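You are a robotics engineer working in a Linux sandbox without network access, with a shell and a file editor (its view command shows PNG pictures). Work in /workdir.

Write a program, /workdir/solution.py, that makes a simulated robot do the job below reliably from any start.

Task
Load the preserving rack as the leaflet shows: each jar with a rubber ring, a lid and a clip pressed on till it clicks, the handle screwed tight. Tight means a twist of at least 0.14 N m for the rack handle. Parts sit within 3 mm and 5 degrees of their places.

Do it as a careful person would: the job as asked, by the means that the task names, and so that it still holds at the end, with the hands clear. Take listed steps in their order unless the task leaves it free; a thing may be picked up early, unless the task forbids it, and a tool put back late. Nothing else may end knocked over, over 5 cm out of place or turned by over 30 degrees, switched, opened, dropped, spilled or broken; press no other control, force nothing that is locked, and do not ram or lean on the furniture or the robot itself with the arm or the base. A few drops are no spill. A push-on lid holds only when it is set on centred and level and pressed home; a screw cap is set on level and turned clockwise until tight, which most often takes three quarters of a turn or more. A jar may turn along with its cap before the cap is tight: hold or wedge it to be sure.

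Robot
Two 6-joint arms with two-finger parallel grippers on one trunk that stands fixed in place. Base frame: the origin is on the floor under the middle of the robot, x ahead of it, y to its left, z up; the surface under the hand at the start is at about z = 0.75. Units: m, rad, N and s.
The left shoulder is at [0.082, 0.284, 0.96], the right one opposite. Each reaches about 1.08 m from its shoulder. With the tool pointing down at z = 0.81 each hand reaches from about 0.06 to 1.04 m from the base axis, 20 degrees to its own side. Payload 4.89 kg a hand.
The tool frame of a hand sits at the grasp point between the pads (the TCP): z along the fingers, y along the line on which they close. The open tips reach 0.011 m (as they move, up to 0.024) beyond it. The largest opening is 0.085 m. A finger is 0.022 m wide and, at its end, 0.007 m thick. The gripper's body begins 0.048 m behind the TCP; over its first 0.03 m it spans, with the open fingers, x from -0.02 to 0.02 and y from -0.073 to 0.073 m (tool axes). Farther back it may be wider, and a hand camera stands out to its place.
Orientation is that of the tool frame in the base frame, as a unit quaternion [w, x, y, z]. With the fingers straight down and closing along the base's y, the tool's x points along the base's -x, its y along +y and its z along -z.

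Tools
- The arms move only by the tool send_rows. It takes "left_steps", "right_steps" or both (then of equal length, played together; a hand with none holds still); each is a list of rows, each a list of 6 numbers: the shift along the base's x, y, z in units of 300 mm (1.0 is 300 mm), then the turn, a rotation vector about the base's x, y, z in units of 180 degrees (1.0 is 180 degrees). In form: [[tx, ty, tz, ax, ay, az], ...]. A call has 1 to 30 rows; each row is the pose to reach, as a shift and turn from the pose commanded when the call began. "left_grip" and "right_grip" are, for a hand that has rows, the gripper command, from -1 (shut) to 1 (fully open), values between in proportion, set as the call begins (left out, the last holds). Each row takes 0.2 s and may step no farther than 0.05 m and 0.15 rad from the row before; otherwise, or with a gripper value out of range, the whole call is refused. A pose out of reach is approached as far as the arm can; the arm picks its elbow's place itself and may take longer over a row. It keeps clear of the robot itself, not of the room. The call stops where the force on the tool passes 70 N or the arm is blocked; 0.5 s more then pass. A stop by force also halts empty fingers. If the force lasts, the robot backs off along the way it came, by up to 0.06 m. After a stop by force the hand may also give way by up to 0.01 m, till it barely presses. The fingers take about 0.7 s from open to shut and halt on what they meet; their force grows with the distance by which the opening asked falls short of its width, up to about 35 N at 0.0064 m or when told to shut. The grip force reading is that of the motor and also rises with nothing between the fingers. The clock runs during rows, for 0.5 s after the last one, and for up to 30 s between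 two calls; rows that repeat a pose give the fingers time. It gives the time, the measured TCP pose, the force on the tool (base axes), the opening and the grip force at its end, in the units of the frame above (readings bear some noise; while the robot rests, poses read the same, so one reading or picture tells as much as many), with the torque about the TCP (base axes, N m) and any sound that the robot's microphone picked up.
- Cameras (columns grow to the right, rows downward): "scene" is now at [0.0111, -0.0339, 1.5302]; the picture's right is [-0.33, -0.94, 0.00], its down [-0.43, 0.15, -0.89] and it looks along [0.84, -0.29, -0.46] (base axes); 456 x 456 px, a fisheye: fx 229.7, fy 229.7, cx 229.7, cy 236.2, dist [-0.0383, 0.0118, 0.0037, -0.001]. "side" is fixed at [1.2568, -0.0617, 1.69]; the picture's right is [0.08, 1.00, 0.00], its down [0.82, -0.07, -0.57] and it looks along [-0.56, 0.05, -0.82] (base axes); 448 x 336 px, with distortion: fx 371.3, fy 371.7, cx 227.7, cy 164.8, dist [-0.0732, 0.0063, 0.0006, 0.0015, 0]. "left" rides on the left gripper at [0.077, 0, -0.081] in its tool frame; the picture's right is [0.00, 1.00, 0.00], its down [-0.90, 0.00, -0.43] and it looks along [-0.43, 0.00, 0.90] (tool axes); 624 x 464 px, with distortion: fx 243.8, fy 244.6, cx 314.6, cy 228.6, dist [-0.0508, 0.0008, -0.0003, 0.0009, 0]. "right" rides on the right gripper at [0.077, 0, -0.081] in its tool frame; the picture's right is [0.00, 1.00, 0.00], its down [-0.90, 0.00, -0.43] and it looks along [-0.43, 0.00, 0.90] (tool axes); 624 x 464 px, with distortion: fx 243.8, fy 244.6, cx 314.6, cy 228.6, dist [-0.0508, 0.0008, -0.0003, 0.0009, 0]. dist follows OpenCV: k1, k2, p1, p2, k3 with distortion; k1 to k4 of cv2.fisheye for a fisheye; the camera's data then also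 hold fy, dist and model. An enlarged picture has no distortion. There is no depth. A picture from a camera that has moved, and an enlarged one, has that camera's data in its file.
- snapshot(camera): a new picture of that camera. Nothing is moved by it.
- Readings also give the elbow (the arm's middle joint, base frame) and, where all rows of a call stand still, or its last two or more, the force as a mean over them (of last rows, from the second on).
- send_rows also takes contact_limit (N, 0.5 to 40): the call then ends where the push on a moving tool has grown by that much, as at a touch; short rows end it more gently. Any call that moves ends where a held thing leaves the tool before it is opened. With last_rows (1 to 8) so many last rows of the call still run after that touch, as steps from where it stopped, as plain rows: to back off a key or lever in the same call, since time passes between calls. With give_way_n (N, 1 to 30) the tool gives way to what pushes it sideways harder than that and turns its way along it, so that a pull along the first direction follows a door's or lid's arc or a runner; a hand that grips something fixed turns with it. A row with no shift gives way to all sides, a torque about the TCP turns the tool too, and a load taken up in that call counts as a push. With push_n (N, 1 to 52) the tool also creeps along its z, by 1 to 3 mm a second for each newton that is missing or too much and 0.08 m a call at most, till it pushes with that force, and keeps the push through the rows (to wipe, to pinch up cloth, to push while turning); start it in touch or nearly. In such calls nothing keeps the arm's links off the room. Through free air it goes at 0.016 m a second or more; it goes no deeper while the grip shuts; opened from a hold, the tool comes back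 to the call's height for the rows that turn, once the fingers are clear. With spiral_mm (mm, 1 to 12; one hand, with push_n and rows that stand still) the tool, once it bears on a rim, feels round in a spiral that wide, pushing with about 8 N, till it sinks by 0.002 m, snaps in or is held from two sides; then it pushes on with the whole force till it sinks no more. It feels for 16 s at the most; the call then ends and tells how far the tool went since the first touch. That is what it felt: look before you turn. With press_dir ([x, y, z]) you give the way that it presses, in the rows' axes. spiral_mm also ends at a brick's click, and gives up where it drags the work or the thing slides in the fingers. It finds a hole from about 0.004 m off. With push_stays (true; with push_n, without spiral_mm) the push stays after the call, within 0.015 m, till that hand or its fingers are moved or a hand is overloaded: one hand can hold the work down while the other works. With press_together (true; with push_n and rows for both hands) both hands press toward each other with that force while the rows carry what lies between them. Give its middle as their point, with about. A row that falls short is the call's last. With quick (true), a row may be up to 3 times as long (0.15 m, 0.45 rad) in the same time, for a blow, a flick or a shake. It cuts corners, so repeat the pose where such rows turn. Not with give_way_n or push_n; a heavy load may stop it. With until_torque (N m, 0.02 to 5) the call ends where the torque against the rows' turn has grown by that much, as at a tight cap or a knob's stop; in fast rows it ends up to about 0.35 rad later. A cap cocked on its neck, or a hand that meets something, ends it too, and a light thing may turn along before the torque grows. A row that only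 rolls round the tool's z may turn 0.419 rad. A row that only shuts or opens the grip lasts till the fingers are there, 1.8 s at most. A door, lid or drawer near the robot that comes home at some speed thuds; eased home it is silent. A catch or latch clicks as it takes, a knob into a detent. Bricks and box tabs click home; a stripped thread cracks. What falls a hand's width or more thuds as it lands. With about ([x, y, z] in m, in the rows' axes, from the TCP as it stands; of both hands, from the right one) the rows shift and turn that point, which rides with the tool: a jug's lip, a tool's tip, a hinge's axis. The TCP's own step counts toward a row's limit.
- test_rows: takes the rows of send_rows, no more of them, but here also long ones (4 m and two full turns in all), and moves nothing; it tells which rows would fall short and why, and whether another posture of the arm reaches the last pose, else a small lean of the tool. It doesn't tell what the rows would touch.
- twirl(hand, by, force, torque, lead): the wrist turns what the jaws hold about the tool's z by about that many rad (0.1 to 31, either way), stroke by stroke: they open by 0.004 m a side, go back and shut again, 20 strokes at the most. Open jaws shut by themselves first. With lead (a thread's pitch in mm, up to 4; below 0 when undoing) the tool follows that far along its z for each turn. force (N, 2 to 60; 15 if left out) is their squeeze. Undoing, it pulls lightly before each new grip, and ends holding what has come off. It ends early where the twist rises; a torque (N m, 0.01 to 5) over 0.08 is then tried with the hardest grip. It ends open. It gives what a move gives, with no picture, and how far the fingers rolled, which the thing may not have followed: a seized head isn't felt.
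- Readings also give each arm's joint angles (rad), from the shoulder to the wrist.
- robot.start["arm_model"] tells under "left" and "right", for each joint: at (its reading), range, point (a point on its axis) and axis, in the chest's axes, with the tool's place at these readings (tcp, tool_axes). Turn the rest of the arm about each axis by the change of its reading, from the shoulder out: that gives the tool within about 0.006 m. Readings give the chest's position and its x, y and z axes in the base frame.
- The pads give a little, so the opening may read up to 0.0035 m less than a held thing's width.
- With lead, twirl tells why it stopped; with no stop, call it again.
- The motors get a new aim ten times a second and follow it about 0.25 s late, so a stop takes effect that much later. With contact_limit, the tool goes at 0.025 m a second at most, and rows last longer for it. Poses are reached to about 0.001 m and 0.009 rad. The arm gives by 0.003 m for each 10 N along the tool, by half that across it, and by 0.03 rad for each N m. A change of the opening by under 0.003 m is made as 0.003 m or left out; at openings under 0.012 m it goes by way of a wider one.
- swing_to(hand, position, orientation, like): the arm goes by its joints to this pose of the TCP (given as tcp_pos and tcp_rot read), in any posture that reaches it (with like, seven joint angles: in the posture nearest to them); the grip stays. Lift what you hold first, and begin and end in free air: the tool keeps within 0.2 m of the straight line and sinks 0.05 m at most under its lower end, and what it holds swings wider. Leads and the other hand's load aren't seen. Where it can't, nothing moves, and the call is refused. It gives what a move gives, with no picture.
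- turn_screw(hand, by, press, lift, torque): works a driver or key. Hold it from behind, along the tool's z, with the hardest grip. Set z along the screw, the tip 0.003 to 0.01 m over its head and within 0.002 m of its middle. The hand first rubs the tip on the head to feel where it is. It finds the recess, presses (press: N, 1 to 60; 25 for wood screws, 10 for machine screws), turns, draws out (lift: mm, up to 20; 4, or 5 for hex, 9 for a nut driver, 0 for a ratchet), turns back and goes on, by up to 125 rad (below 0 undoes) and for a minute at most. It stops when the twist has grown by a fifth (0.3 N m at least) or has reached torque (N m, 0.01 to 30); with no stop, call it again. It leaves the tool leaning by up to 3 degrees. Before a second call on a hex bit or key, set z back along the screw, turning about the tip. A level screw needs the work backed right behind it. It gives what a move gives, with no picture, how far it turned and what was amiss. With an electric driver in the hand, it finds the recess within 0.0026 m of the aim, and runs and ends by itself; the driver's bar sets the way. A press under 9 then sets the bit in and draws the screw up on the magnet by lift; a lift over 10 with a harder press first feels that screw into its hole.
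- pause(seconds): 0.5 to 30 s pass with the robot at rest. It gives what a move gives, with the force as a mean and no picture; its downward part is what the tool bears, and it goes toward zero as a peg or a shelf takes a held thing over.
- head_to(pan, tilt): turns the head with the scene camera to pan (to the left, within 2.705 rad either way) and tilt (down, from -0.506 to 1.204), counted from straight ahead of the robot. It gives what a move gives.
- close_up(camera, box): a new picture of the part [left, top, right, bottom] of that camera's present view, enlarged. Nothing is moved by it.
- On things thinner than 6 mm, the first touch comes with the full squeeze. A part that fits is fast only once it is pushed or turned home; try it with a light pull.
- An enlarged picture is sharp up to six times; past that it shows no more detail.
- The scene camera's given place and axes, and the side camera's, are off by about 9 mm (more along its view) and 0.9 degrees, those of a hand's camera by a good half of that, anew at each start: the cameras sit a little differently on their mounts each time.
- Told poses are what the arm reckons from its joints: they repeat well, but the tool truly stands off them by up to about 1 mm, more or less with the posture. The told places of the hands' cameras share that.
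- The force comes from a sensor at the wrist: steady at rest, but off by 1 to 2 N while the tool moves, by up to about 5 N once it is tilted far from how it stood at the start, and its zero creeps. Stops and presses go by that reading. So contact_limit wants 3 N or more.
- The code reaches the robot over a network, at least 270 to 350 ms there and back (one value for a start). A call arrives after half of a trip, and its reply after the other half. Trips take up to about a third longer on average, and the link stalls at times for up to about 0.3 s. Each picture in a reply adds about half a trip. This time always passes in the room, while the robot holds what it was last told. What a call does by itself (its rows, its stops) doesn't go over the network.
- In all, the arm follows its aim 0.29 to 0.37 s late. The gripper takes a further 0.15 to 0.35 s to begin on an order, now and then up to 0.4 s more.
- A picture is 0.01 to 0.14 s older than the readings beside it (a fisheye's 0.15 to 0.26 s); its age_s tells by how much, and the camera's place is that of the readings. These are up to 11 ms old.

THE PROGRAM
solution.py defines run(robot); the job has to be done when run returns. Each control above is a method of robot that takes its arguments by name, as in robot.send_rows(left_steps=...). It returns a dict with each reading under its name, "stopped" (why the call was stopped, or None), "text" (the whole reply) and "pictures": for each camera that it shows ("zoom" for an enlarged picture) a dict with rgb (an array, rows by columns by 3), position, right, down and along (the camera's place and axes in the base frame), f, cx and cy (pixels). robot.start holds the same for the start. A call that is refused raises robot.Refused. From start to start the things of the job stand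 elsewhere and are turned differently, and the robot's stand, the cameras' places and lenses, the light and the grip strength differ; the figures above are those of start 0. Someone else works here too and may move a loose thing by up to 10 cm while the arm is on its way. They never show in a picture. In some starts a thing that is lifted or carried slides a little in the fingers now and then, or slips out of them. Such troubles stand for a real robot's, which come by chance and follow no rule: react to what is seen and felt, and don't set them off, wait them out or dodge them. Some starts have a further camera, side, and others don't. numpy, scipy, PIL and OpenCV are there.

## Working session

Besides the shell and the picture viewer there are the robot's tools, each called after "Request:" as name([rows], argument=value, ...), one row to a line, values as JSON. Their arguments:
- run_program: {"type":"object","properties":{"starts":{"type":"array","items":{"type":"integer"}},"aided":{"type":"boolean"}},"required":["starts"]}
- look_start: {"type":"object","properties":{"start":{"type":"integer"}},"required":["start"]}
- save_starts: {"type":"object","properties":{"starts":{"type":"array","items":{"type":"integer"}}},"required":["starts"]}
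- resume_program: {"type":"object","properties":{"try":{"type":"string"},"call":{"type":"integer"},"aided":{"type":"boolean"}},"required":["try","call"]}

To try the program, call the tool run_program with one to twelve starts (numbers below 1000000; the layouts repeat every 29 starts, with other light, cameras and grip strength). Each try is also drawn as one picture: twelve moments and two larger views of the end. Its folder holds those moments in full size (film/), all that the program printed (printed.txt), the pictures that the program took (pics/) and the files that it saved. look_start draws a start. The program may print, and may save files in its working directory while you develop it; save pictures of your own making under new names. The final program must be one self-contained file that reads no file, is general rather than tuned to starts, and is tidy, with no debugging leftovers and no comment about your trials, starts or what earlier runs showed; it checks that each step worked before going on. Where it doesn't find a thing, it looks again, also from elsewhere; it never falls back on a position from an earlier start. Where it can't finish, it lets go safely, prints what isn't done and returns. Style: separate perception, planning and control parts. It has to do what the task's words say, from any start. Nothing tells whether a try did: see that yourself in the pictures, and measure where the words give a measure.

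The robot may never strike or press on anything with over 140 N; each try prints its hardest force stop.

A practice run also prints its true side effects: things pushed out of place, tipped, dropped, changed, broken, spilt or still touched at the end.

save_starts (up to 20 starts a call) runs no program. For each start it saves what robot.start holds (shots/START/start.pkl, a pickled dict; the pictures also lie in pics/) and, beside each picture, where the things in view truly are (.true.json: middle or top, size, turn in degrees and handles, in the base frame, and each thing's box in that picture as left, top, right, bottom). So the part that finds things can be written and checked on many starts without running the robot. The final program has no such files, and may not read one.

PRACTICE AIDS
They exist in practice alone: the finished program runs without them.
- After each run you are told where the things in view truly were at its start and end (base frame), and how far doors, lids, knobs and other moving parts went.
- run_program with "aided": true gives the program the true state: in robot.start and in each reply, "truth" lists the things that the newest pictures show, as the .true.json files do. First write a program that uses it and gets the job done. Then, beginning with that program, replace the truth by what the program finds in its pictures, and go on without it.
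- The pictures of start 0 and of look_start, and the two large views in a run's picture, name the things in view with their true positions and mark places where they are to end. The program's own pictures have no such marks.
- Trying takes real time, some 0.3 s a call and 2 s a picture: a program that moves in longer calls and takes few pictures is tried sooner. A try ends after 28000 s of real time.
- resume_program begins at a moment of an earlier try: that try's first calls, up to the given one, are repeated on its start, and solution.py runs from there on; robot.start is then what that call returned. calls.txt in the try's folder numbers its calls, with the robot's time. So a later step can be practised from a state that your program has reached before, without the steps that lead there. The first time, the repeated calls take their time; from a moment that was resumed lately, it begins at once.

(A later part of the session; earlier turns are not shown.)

```bash
cd /workdir; ls -la . dev dev/src runs | head -100; cat dev/src/10_geometry.py dev/src/20_shapes.py
```

```text
.:
total 48
drwxr-xr-x  7 agent agent  4096 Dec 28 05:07 .
drwxr-xr-x 22 root  root   4096 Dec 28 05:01 ..
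drwxr-xr-x  3 agent agent  4096 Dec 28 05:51 dev
drwxr-xr-x  2 agent agent  4096 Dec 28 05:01 pics
drwxr-xr-x 30 agent agent  4096 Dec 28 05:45 runs
drwxr-xr-x 31 agent agent  4096 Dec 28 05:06 shots
-rw-r--r--  1 agent agent 17704 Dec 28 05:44 solution.py
drwxr-xr-x  3 agent agent  4096 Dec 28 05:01 start0

dev:
total 13440
drwxr-xr-x 3 agent agent    4096 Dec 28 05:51 .
drwxr-xr-x 7 agent agent    4096 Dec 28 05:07 ..
-rw-r--r-- 1 agent agent  666485 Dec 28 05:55 a.png
-rw-r--r-- 1 agent agent  679662 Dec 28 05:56 b.png
-rw-r--r-- 1 agent agent    2792 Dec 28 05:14 ba0.py
-rw-r--r-- 1 agent agent    3133 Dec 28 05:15 ba1.py
-rw-r--r-- 1 agent agent  581424 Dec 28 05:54 c.png
-rw-r--r-- 1 agent agent    2955 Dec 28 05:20 cal2.py
-rw-r--r-- 1 agent agent    1656 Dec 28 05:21 cal3.py
-rw-r--r-- 1 agent agent    3491 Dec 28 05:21 cal4.py
-rw-r--r-- 1 agent agent    1783 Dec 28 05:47 cals011.pkl
-rw-r--r-- 1 agent agent  679033 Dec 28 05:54 d.png
-rw-r--r-- 1 agent agent 1556405 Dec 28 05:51 e.png
-rw-r--r-- 1 agent agent    1065 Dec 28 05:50 env.py
-rw-r--r-- 1 agent agent    1658 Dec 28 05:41 exp_survey.py
-rw-r--r-- 1 agent agent    1535 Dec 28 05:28 fcal.py
-rw-r--r-- 1 agent agent     824 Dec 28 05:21 fing.npy
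-rw-r--r-- 1 agent agent    3954 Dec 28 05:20 fit0.py
-rw-r--r-- 1 agent agent 1088317 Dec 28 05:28 h.png
-rw-r--r-- 1 agent agent 1054639 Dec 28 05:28 j.png
-rw-r--r-- 1 agent agent     811 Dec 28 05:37 layouts.py
-rw-r--r-- 1 agent agent    3659 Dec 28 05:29 lib0.py
-rw-r--r-- 1 agent agent 4128139 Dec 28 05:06 m1.png
-rw-r--r-- 1 agent agent 3232142 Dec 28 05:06 m2.png
-rw-r--r-- 1 agent agent     545 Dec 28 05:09 mont.py
-rw-r--r-- 1 agent agent     743 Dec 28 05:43 old.py
-rw-r--r-- 1 agent agent    2205 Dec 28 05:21 rackcal.pkl
-rw-r--r-- 1 agent agent     373 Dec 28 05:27 show.py
drwxr-xr-x 2 agent agent    4096 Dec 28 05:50 src
-rw-r--r-- 1 agent agent     587 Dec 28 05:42 view.py

dev/src:
total 56
drwxr-xr-x 2 agent agent  4096 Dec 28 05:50 .
drwxr-xr-x 3 agent agent  4096 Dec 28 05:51 ..
-rw-r--r-- 1 agent agent  2509 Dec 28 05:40 10_geometry.py
-rw-r--r-- 1 agent agent  4446 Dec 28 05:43 20_shapes.py
-rw-r--r-- 1 agent agent  7609 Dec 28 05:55 25_kit.py
-rw-r--r-- 1 agent agent 10251 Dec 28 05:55 30_view.py
-rw-r--r-- 1 agent agent 10937 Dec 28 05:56 32_locate.py
-rw-r--r-- 1 agent agent  2607 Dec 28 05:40 40_kinematics.py

runs:
total 120
drwxr-xr-x 30 agent agent 4096 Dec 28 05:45 .
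drwxr-xr-x  7 agent agent 4096 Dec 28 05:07 ..
drwxr-xr-x  3 agent agent 4096 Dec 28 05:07 003_start4
drwxr-xr-x  4 agent agent 4096 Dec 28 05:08 004_start0
drwxr-xr-x  4 agent agent 4096 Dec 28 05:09 005_start0
drwxr-xr-x  4 agent agent 4096 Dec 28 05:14 006_start0
drwxr-xr-x  4 agent agent 4096 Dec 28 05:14 006_start4
drwxr-xr-x  4 agent agent 4096 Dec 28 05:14 006_start9
drwxr-xr-x  4 agent agent 4096 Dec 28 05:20 007_start0
drwxr-xr-x  4 agent agent 4096 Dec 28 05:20 007_start13
drwxr-xr-x  4 agent agent 4096 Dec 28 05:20 007_start14
drwxr-xr-x  4 agent agent 4096 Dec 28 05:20 007_start23
drwxr-xr-x  4 agent agent 4096 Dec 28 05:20 007_start26
drwxr-xr-x  4 agent agent 4096 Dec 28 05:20 007_start3
drwxr-xr-x  4 agent agent 4096 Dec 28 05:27 008_start26
drwxr-xr-x  4 agent agent 4096 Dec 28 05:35 009_start16
drwxr-xr-x  4 agent agent 4096 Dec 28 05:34 009_start22
drwxr-xr-x  4 agent agent 4096 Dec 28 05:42 010_start1
drwxr-xr-x  4 agent agent 4096 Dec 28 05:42 010_start11
drwxr-xr-x  4 agent agent 4096 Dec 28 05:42 010_start2
drwxr-xr-x  4 agent agent 4096 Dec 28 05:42 010_start20
drwxr-xr-x  4 agent agent 4096 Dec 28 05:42 010_start23
drwxr-xr-x  4 agent agent 4096 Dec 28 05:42 010_start4
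drwxr-xr-x  4 agent agent 4096 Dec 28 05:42 010_start5
drwxr-xr-x  4 agent agent 4096 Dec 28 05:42 010_start9
drwxr-xr-x  4 agent agent 4096 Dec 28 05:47 011_start11
drwxr-xr-x  4 agent agent 4096 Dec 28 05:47 011_start2
drwxr-xr-x  4 agent agent 4096 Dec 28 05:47 011_start23
drwxr-xr-x  4 agent agent 4096 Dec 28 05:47 011_start4
drwxr-xr-x  4 agent agent 4096 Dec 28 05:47 011_start9
"""Loads the preserving rack: four jars, each with ring, lid and clip, then the handle.

Parts of this file: geometry, perception, planning, control and the task itself.
Units are metres, radians and newtons; a pose is a 4 x 4 matrix in the base frame.
"""
import itertools
from dataclasses import dataclass, field

import cv2
import numpy as np
from scipy.spatial.transform import Rotation

# ======================================================================================
# Geometry
# ======================================================================================
MM = 1e-3
DEG = np.pi / 180
X, Y, Z = np.eye(3)


def frame(position=(0, 0, 0), turn=(0, 0, 0)):
    """The pose with this position and rotation vector."""
    pose = np.eye(4)
    pose[:3, :3] = cv2.Rodrigues(np.asarray(turn, float))[0]
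    pose[:3, 3] = position
    return pose


def turned(turn):
    return frame(turn=turn)


def shifted(pose, shift):
    pose = pose.copy()
    pose[..., :3, 3] += shift
    return pose


def inverse(pose):
    return np.linalg.inv(pose)


def carry(pose, points):
    """Points given in the pose's own axes, in the base frame (for one pose or many)."""
    return points @ np.swapaxes(pose[..., :3, :3], -1, -2) + pose[..., None, :3, 3]


def difference(start, end):
    """Shift and rotation vector, in base axes, that lead from one pose to the other."""
    turn = Rotation.from_matrix(end[:3, :3] @ start[:3, :3].T).as_rotvec()
    return end[:3, 3] - start[:3, 3], turn


def nudged(pose, shift, turn):
    """The pose shifted, and turned about its own origin, in base axes."""
    result = shifted(pose, shift)
    result[:3, :3] = turned(turn)[:3, :3] @ pose[:3, :3]
    return result


def between(start, end, share):
    shift, turn = difference(start, end)
    return nudged(start, share * shift, share * turn)


def norm(vectors):
    return np.linalg.norm(vectors, axis=-1)


def unit(vectors):
    return vectors / (norm(vectors)[..., None] + 1e-12)


def dot(a, b):
    return np.sum(a * b, axis=-1)


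def angle(a, b):
    return np.arccos(np.clip(dot(unit(a), unit(b)), -1, 1))


def grid(*axes):
    return np.stack(np.meshgrid(*axes, indexing="ij"), -1).reshape(-1, len(axes))


def pointing(position, z_axis, x_hint):
    """The pose with this z axis whose x axis comes nearest to the hint."""
    z = unit(np.asarray(z_axis, float))
    y = unit(np.cross(z, x_hint))
    pose = frame(position)
    pose[:3, :3] = np.column_stack([np.cross(y, z), y, z])
    return pose


class Solids:
    """A set of boxes and cylinders; a cylinder's axis is its own z."""

    def __init__(self, poses=(), halves=(), round_=()):
        self.poses = np.reshape(poses, (-1, 4, 4))
        self.halves = np.reshape(halves, (-1, 3))
        self.round = np.array(round_, bool)

    def __add__(self, other):
        return Solids(np.r_[self.poses, other.poses], np.r_[self.halves, other.halves],
                      np.r_[self.round, other.round])

    def at(self, pose):
        return Solids(pose @ self.poses, self.halves, self.round)

    def grown(self, margin):
        return Solids(self.poses, self.halves + margin, self.round)

    def _local(self, points):
        return (points - self.poses[:, None, :3, 3]) @ self.poses[:, :3, :3]

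    def distance(self, points, most=0.03):
        """Signed distance from each point to the nearest solid, capped at `most`."""
        flat = points.reshape(-1, 3)
        result = np.full(len(flat), most)
        low, high = flat.min(0) - most, flat.max(0) + most
        for pose, half, is_round in zip(self.poses, self.halves, self.round):
            span = np.abs(pose[:3, :3]) @ half
            if np.any(pose[:3, 3] - span > high) or np.any(pose[:3, 3] + span < low):
                continue
            local = np.abs((flat - pose[:3, 3]) @ pose[:3, :3])
            out = local - half
            if is_round:
                out[:, 0], out[:, 1] = np.hypot(local[:, 0], local[:, 1]) - half[0], -1
            inside = np.minimum(np.maximum(np.maximum(out[:, 0], out[:, 1]), out[:, 2]), 0)
            out = np.maximum(out, 0)
            result = np.minimum(result, np.sqrt(np.einsum("ij,ij->i", out, out)) + inside)
        return result.reshape(points.shape[:-1])

    def hide(self, points, eye):
        """Whether a solid lies between each point and the eye."""
        start = self._local(points)
        way = self._local(eye[None]) - start + 1e-12
        ends = np.stack([-self.halves[:, None] - start, self.halves[:, None] - start]) / way
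        enter, leave = ends.min(0).max(-1), ends.max(0).min(-1)
        a, b = dot(way[..., :2], way[..., :2]), dot(way[..., :2], start[..., :2])
        c = dot(start[..., :2], start[..., :2]) - self.halves[:, :1] ** 2
        root = np.sqrt(np.maximum(b * b - a * c, 0))
        enter = np.where(self.round[:, None], np.maximum(enter, (-b - root) / a), enter)
        leave = np.where(self.round[:, None], np.minimum(leave, (-b + root) / a), leave)
        return np.any(np.minimum(leave, 1) > np.maximum(enter, 0), axis=0)

    def surface(self, step):
        """Points all over the solids' surfaces, about a step apart."""
        result = []
        for pose, half, is_round in zip(self.poses, self.halves, self.round):
            if is_round:
                heights = np.linspace(-half[2], half[2], int(2 * half[2] / step) + 2)
                count = max(8, int(2 * np.pi * half[0] / step))
                points = np.concatenate([circle(half[0], z, count)[:, :3] for z in heights])
            else:
                points = grid(*[np.linspace(-h, h, int(2 * h / step) + 2) for h in half])
                points = points[np.any(np.abs(points) > half - 1e-9, axis=1)]
            result.append(carry(pose, points))
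        return np.concatenate(result)


def box(x, y, z):
    """The box between the two limits given for each axis."""
    limits = np.array([x, y, z], float)
    return Solids(frame(limits.mean(1)), np.ptp(limits, axis=1) / 2, [False])


def cylinder(radius, low, high):
    return Solids(frame((0, 0, (low + high) / 2)), (radius, radius, (high - low) / 2), [True])


def union(solids):
    return sum(solids, Solids())


def circle(radius, height, count=72):
    """Edge samples round the z axis: each row holds a point and the tangent there."""
    turn = np.arange(count) * 2 * np.pi / count
    c, s = np.cos(turn), np.sin(turn)
    return np.column_stack([radius * c, radius * s, height + 0 * c, -s, c, 0 * c])


def segment(start, end, step=1.5 * MM):
    """Edge samples along a straight line."""
    start, end = np.array(start, float), np.array(end, float)
    count = max(1, round(norm(end - start) / step))
    points = start + (np.arange(count)[:, None] + 0.5) / count * (end - start)
    return np.column_stack([points, np.tile(unit(end - start), (count, 1))])


def carry_edges(pose, edges):
    return np.column_stack([carry(pose, edges[:, :3]), edges[:, 3:] @ pose[:3, :3].T])
```

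```bash
cd /workdir; cat dev/src/25_kit.py dev/src/30_view.py
```

```text
# ======================================================================================
# What the parts and the hand look like
# ======================================================================================
ANY_COLOUR = np.eye(3) * 0.65
LIGHT_AND_BLUE = np.array([[0.3, 0.5, 0.2], [-1, 0, 1]])
GREEN_ON_RED = np.array([[-1.5, 1.5, 0]])
RED_ON_GREEN = np.array([[0.6, -0.6, 0]])


@dataclass(eq=False)
class Look:
    """The edges that a camera sees of a thing, as edge samples in the thing's axes."""
    edges: np.ndarray = field(default_factory=lambda: np.zeros((0, 6)))
    opaque: Solids = Solids()       # what hides some of them
    near: tuple = ()                # radius and height (mm) of rims that show toward the eye
    far: tuple = ()                 # and of those that show away from it
    walls: tuple = ()               # radius and height (mm) of both ends of round walls

    def seen_from(self, eye):
        bearing, distance = np.arctan2(eye[1], eye[0]), norm(eye[:2])
        edges = [self.edges]
        for sign, circles in ((1, self.near), (-1, self.far)):
            for radius, height in np.reshape(circles, (-1, 2)) * MM:
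                rim = circle(radius, height)
                edges.append(rim[sign * dot(rim[:, :2], eye[:2] - rim[:, :2]) > 0])
        for radius, low, top_radius, high in np.reshape(self.walls, (-1, 4)) * MM:
            if distance > 1.2 * radius:
                for turn in bearing + np.arccos(radius / distance) * np.array([-1, 1]):
                    out = np.array([np.cos(turn), np.sin(turn), 0])
                    edges.append(segment(radius * out + low * Z, top_radius * out + high * Z))
        edges = np.concatenate(edges)
        end_on = np.abs(dot(edges[:, 3:], unit(eye - edges[:, :3]))) > 0.97
        return edges[~end_on & ~self.opaque.hide(edges[:, :3], eye)]


@dataclass(eq=False)
class Kind:
    """A sort of thing. Its z axis is up when it is in its place."""
    name: str
    solids: Solids                  # what a hand can run into
    looks: tuple                    # how it looks from above and, if that differs, from the side
    contrast: np.ndarray            # the colour differences in which its edges show
    round: bool = True

    def __post_init__(self):
        self.points = self.solids.surface(6 * MM)
        self.radius = norm(self.points).max()


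@dataclass(eq=False)
class Thing:
    kind: Kind
    pose: np.ndarray
    score: float = 0.0
    placed: bool = False

    @property
    def position(self):
        return self.pose[:3, 3]

    @property
    def tilt(self):
        return angle(self.pose[:3, 2], Z)

    @property
    def solids(self):
        return self.kind.solids.at(self.pose)


def rims(*circles, count=72):
    return np.concatenate([circle(radius * MM, z * MM, count) for radius, z in circles])


def cylinders(*sizes):
    return union(cylinder(*np.multiply(size, MM)) for size in sizes)


def boxes(*sizes):
    return union(box(*np.multiply(size, MM)) for size in sizes)


def lines(*ends):
    return np.concatenate([segment(*np.multiply(pair, MM)) for pair in ends])


def make_clip():
    """A steel U with flared legs; the bridge runs along x and carries a loop to hold."""
    outside = [(0, 20.4), (11, 20.4), (11, 7.2), (30.1, 7.2), (30.1, -15), (32, -20.2)]
    inside = [(0, 5.6), (28.6, 5.6), (28.6, -15)]
    loop = [(0, 18.8), (9, 18.8), (9, 7.2)]
    ends = []
    for side in (-1, 1):
        for path, y in itertools.product((outside, inside, loop), (-7, 7)):
            ends += [[(side * x, y, z) for x, z in pair] for pair in zip(path, path[1:])]
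        ends += [[(side * x, y, z) for y in (-7, 7)] for x, z in outside[1::2]]
    width = (-7, 7)
    legs = boxes(((28.6, 30.1), width, (-20.4, 7)), ((-30.1, -28.6), width, (-20.4, 7)),
                 ((-30.1, 30.1), width, (5.6, 7.2)))
    sheets = boxes(((9, 11), width, (7, 20.4)), ((-11, -9), width, (7, 20.4)),
                   ((-11, 11), width, (18.8, 20.4)))
    look = Look(lines(*ends), (legs + sheets).grown(-0.1 * MM))
    return Kind("clip", legs + boxes(((-11, 11), width, (7, 20.4))), (look,), ANY_COLOUR, False)


def make_rack():
    """A round plate with four wells; the origin is in the middle of the plate's top."""
    well = rims((28.2, 20.2), (30.8, 20.2))
    edges = [carry_edges(frame(place), well) for place in WELLS] + [circle(0.1, 0, 180)]
    cups = union(cylinder(30.8 * MM, 0, 20.2 * MM).at(frame(place)) for place in WELLS)
    look = Look(np.concatenate(edges), cups.grown(-0.2 * MM))
    return Kind("rack", cylinders((100, -5, 0), (10, 0, 6), (4, 0, 20)) + cups, (look,),
                ANY_COLOUR, False)


def make_open_fingers():
    """The edges of the wide open fingers that the hand's own camera sees, in tool axes."""
    half = np.array([
        [(11.41, 43.77, -24.92), (11.41, 43.83, 5)], [(11.41, 48.78, -24.92), (11.41, 48.84, 5)],
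        [(11.41, 44.63, -26.92), (11.41, 48.04, -26.92)], [(-5, 42.2, 10.16), (5, 42.2, 10.16)],
        [(-10.11, 42.14, -20), (-10.11, 42.2, 5)], [(11, 44.33, 7.59), (11, 48.04, 7.59)],
        [(10.66, 6, -48.82), (10.66, 14.32, -48.82)],
        [(10.16, 15.32, -48.82), (4.66, 16.67, -48.82)]]) * MM
    edges = [segment(*pair, 0.7 * MM) for pair in np.r_[half, half * (1, -1, 1)]]
    pivot = frame(CAMERA_MOUNT[:3, 3])
    datum = pivot @ frame((0.78 * MM, 0, -0.24 * MM), -0.3 * DEG * Y) @ inverse(pivot)
    look = Look(carry_edges(datum, np.concatenate(edges)))
    return Kind("fingers", boxes(((-11, 11), (-49, 49), (-49, 11))), (look,), ANY_COLOUR, False)


CAMERA_MOUNT = pointing((0.077, 0, -0.0814), (-np.sin(25.5 * DEG), 0, np.cos(25.5 * DEG)), Y)
WELLS = grid((-1, 1), (-1, 1), (0,)) * 46.1 * MM
PLUMS = cylinders((24, -37, 17), (17, 17, 36.8))
JAR = Kind("jar", cylinders((27, -42, 33), (21.5, 33, 42)), (
    Look(np.r_[rims((17.55, 37.2), (17.8, 42), count=120), rims((27, 33), (21.5, 40))], PLUMS,
         near=((27, 26.5), (25, 25), (27.1, -39)), walls=((27, -39, 27, 17),)),
    Look(rims((24.4, -37.7), (17.55, 37.2), (20, 42), (27, 33)), PLUMS, walls=(
        (24.6, -37, 24.6, 16), (24.6, 16, 17.6, 26), (17.6, 26, 17.6, 37), (27, -39, 27, 17),
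        (27, 27, 27, 33), (21.5, 33, 21.5, 40)))), LIGHT_AND_BLUE)
RING = Kind("ring", cylinders((27, -1.5, 1.5)), (
    Look(near=((27, -1), (22.2, 1)), far=((27, 1), (22.2, -1))),), RED_ON_GREEN)
LID = Kind("lid", cylinders((27, -6.5, 6.5)), (Look(rims((26.9, 6.2), count=120)),), GREEN_ON_RED)
HANDLE = Kind("handle", cylinders((14, -12, 15), (5, -90, -12), (8, -110, -90)), (
    Look(rims((14, 11), (10, 15), (14, -12)), cylinders((13.8, -11.8, 11)),
         walls=((14, -12, 14, 11), (5, -85, 5, -12))),), ANY_COLOUR)
CLIP, RACK, OPEN_FINGERS = make_clip(), make_rack(), make_open_fingers()


def fingertip(opening):
    """How far the fingertips reach beyond the TCP; they swing on links."""
    return np.sqrt(0.0575 ** 2 - (opening / 2 - 0.0057) ** 2) - 0.033


def gripper_solids(opening):
    """The fingers and the palm at this opening, in tool axes."""
    pad, tip = opening / 2 / MM, fingertip(opening) / MM
    finger = [((-11, 11), (pad, pad + 7), (tip - 12, tip)),
              ((-11, 11), (pad, pad + 13), (tip - 40, tip - 12)),
              ((-18, 18), (pad, pad + 28), (tip - 62, tip - 40))]
    mirrored = [(x, (-y[1], -y[0]), z) for x, y, z in finger]
    return boxes(*finger, *mirrored, ((-20, 20), (-66, 66), (-95, -48)))


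WRIST_AND_CAMERA = cylinders((40, -200, -90)) + boxes(((38, 98), (-18, 18), (-125, -82)),
                                                      ((-55, -31), (-17, 17), (-121, -82)))


# ======================================================================================
# Perception
# ======================================================================================
class View:
    """An enlarged picture of a hand camera, with the camera's corrected pose."""

    def __init__(self, picture, mount=CAMERA_MOUNT, cover=Solids()):
        told = pointing(picture["position"], picture["along"], picture["right"])
        self.tool = told @ inverse(CAMERA_MOUNT)
        self.pose = self.tool @ mount
        self.eye = self.pose[:3, 3]
        self.cover = cover.at(self.tool)
        self.focal, self.centre = picture["f"], np.array([picture["cx"], picture["cy"]])
        rgb = cv2.GaussianBlur(np.asarray(picture["rgb"], np.float32), (0, 0), 0.8)
        self.log = np.log(rgb + 12)
        self.size = np.array(rgb.shape[1::-1])
        self.target = self.on_level(self.size / 2, TABLE_TOP)
        self._fields = {}

    def project(self, points):
        local = (points - self.eye) @ self.pose[:3, :3]
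        return local[..., :2] / np.maximum(local[..., 2:], 0.01) * self.focal + self.centre

    def project_edges(self, points, tangents):
        """The pixels of edge samples, and the edges' normals in the picture."""
        pixels = self.project(points)
        along = unit(self.project(points + tangents * 1e-4) - pixels)
        return pixels, along[..., ::-1] * (-1, 1)

    def on_level(self, pixels, height):
        """Where the rays through these pixels meet a level plane."""
        flat = (np.asarray(pixels, float) - self.centre) / self.focal
        rays = np.concatenate([flat, np.ones_like(flat[..., :1])], -1) @ self.pose[:3, :3].T
        return self.eye + rays * (height - self.eye[2]) / np.minimum(rays[..., 2:], -0.05)

    def shows(self, points, border=4):
        pixels = self.project(points)
        return np.all((pixels > border) & (pixels < self.size - 1 - border), axis=-1)

    def pixel_size(self, point):
        return max((point - self.eye) @ self.pose[:3, 2], 0.01) / self.focal

    def edge_field(self, kind, grain, point):
        """Edge directions as doubled angles, in cells of about `grain` metres at the point.

        Returns the field and a cell's size in pixels."""
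        cell = 2 ** (max(0, round(2 * np.log2(grain / self.pixel_size(point)))) / 2)
        key = kind.contrast.tobytes(), cell
        if key not in self._fields:
            image = cv2.resize(cv2.transform(self.log, kind.contrast), None, fx=1 / cell,
                               fy=1 / cell, interpolation=cv2.INTER_AREA)
            gx, gy = (np.atleast_3d(cv2.Sobel(image, cv2.CV_32F, 1 - k, k)) / 8 for k in (0, 1))
            xx, yy, xy = dot(gx, gx), dot(gy, gy), dot(gx, gy)
            doubled = np.dstack([xx - yy, 2 * xy]) / (xx + yy + 0.025 ** 2)[..., None]
            self._fields[key] = cv2.GaussianBlur(doubled, (0, 0), 1.0)
        return self._fields[key], cell


def sample(image, pixels, border=cv2.BORDER_REPLICATE):
    """The image's values at a 2-d array of pixel positions."""
    return cv2.remap(image, pixels.astype(np.float32), None, cv2.INTER_LINEAR, borderMode=border)


def doubled(normals):
    x, y = normals[..., 0], normals[..., 1]
    return np.stack([x * x - y * y, 2 * x * y], -1)


def outline(kind, pose, view, every=1):
    """The edge samples of a thing that this view should show, in the thing's own axes."""
    eye = carry(inverse(pose), view.eye[None])[0]
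    edges = kind.looks[-1 if angle(eye, Z) > 66 * DEG else 0].seen_from(eye)[::every]
    points = carry(pose, edges[:, :3])
    return edges[view.shows(points) & ~view.cover.hide(points, view.eye)]


def agreement(kind, poses, edges, view, grain):
    """For each pose, how well the picture's edges lie along the thing's: up to 1."""
    if len(edges) < 12:
        return np.zeros(len(poses))
    image, cell = view.edge_field(kind, grain, poses[0, :3, 3])
    tangents = edges[:, 3:] @ np.swapaxes(poses[:, :3, :3], 1, 2)
    pixels, normals = view.project_edges(carry(poses, edges[:, :3]), tangents)
    seen = sample(image, (pixels + 0.5) / cell - 0.5, cv2.BORDER_CONSTANT)
    return dot(seen, doubled(normals)).mean(-1)


def rate(kind, pose, view, grain=0.3 * MM):
    return agreement(kind, pose[None], outline(kind, pose, view), view, grain)[0]


def scan(kind, poses, view, radius, grain=1.0 * MM):
    """Slides each pose across the picture by up to `radius`; gives them best first."""
    image, cell = view.edge_field(kind, grain, poses[0][:3, 3])
    reach = int(radius / view.pixel_size(poses[0][:3, 3]) / cell) + 1
    windows = np.lib.stride_tricks.sliding_window_view(
        np.pad(image, ((reach, reach + 1), (reach, reach + 1), (0, 0))), (2 * reach + 1,) * 2, (0, 1))
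    results = []
    for pose in poses:
        edges = carry_edges(pose, outline(kind, pose, view, every=2))
        if len(edges) < 12:
            continue
        pixels, normals = view.project_edges(edges[:, :3], edges[:, 3:])
        column, row = np.rint((pixels + 0.5) / cell - 0.5).astype(int).T
        scores = np.tensordot(doubled(normals).astype(np.float32), windows[row, column], 2)
        slide = (np.array(np.unravel_index(scores.argmax(), scores.shape))[::-1] - reach) * cell
        place = view.on_level(view.project(pose[:3, 3]) + slide, pose[2, 3])
        results.append(Thing(kind, shifted(pose, place - pose[:3, 3]), scores.max() / len(edges)))
    return sorted(results, key=lambda thing: -thing.score)


def freedom(shifts=(), turns=()):
    """Ways in which a pose may change, each as large as is likely: rows of shift and turn."""
    return np.array([[*way, 0, 0, 0] for way in shifts] + [[0, 0, 0, *way] for way in turns])


def search(kind, pose, view, ways, grain, ground=None, rounds=7, count=240):
    """Cross-entropy search for the pose whose edges agree best with the picture.

    With `ground` given, the thing has to rest on it."""
    edges = outline(kind, pose, view, every=2)
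    if ground is not None:
        underside = kind.points[np.argsort(ground.distance(carry(pose, kind.points)))[:160:2]]
    random = np.random.default_rng(0)
    mean, spread = np.zeros(len(ways)), np.eye(len(ways))
    for _ in range(rounds):
        tries = random.multivariate_normal(mean, spread, count)
        changes = tries @ ways
        poses = shifted(np.tile(pose, (count, 1, 1)), changes[:, :3])
        poses[:, :3, :3] = Rotation.from_rotvec(changes[:, 3:]).as_matrix() @ pose[:3, :3]
        scores = agreement(kind, poses, edges, view, grain) - 0.002 * dot(tries, tries)
        if ground is not None:
            scores -= unrest(ground, carry(poses, underside))
        best = tries[np.argsort(-scores)[:count // 10]]
        mean, spread = best.mean(0), 0.25 * spread + 0.75 * np.cov(best.T)
    change = mean @ ways
    return nudged(pose, change[:3], change[3:])


def unrest(ground, points):
    """The penalty for a thing with these surface points if it floats or is sunk."""
    return 0.02 * np.maximum(np.abs(ground.distance(points).min(-1)) / MM - 1, 0)


def edge_gaps(kind, view, pixels, normals, reach):
    """How many pixels along its normal each sample is from an edge, and whether it has one."""
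    steps = np.arange(-reach - 1.5, reach + 1.6, 0.5)
    across = pixels[:, None] + steps[:, None] * normals[:, None]
    along = 1.5 * normals[:, None, ::-1] * (-1, 1)
    profile = sum(sample(view.log, across + k * along) for k in (-1, 0, 1)) / 3 @ kind.contrast.T
    slope = norm(profile[:, 2:] - profile[:, :-2])
    before, here, after = slope[:, :-2], slope[:, 1:-1], slope[:, 2:]
    peaks = (here >= before) & (here > after) & (here > 0.015)
    merit = peaks * np.sqrt(here) * np.exp(-0.5 * (steps[2:-2] / (0.6 * reach)) ** 2)
    best = np.arange(len(pixels)), merit.argmax(1)
    bend = np.minimum(before[best] - 2 * here[best] + after[best], -1e-9)
    return steps[2:-2][best[1]] + 0.25 * (before[best] - after[best]) / bend, merit[best] > 0


def fit(kind, pose, views, ways, reaches=(1.2 * MM, 0.8 * MM, 0.5 * MM, 0.4 * MM)):
    """Draws the thing's edges onto the nearest edges in the pictures, by least squares."""
    total = np.zeros(len(ways))
    for reach in reaches:
        slopes, gaps = [np.zeros((0, len(ways)))], [np.zeros(0)]
        for view in views:
            edges = carry_edges(pose, outline(kind, pose, view))
            if len(edges) < 12:
                continue
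            points, size = edges[:, :3], view.pixel_size(pose[:3, 3])
            pixels, normals = view.project_edges(points, edges[:, 3:])
            window = max(2.0, reach / size)
            gap, found = edge_gaps(kind, view, pixels, normals, window)
            motion = ways[:, None, :3] + np.cross(ways[:, None, 3:], points - pose[:3, 3])
            slope = dot(view.project(points + 1e-3 * motion) - pixels, normals).T * 1e3
            slopes.append(slope[found] * 4 / window)
            gaps.append(gap[found] * 4 / window)
        slopes, gaps, step = np.concatenate(slopes), np.concatenate(gaps), np.zeros(len(ways))
        for _ in range(8):
            weighted = slopes.T * 0.2 / (1 + (gaps - slopes @ step) ** 2)
            step = np.linalg.solve(weighted @ slopes + np.eye(len(ways)), weighted @ gaps - total)
        total += step
        change = step @ ways
        pose = nudged(pose, change[:3], change[3:])
    return pose


def calibrate(views):
    """Where the camera truly sits on its hand, from pictures of the open fingers.

    The first view shows both fingers. Returns the mount and how well the fingers fit."""
    tool = views[0].tool
    axes = tool[:3, :3].T
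    depths = [shifted(tool, views[0].pose[:3, 2] * depth) for depth in np.arange(-20, 21, 1.5) * MM]
    results = []
    for guess in scan(OPEN_FINGERS, depths, views[0], 16 * MM, 0.5 * MM)[:5]:
        pose = search(OPEN_FINGERS, guess.pose, views[0],
                      freedom(axes * 1.5 * MM, axes * 0.7 * DEG), 0.4 * MM)
        pose = fit(OPEN_FINGERS, pose, views, freedom(axes * 5 * MM, axes * 2 * DEG),
                   np.array([0.8, 0.6, 0.4, 0.3, 0.2, 0.2]) * MM)
        results.append((inverse(pose) @ views[0].pose, rate(OPEN_FINGERS, pose, views[0], 0.1 * MM)))
    return max(results, key=lambda result: result[1])
```

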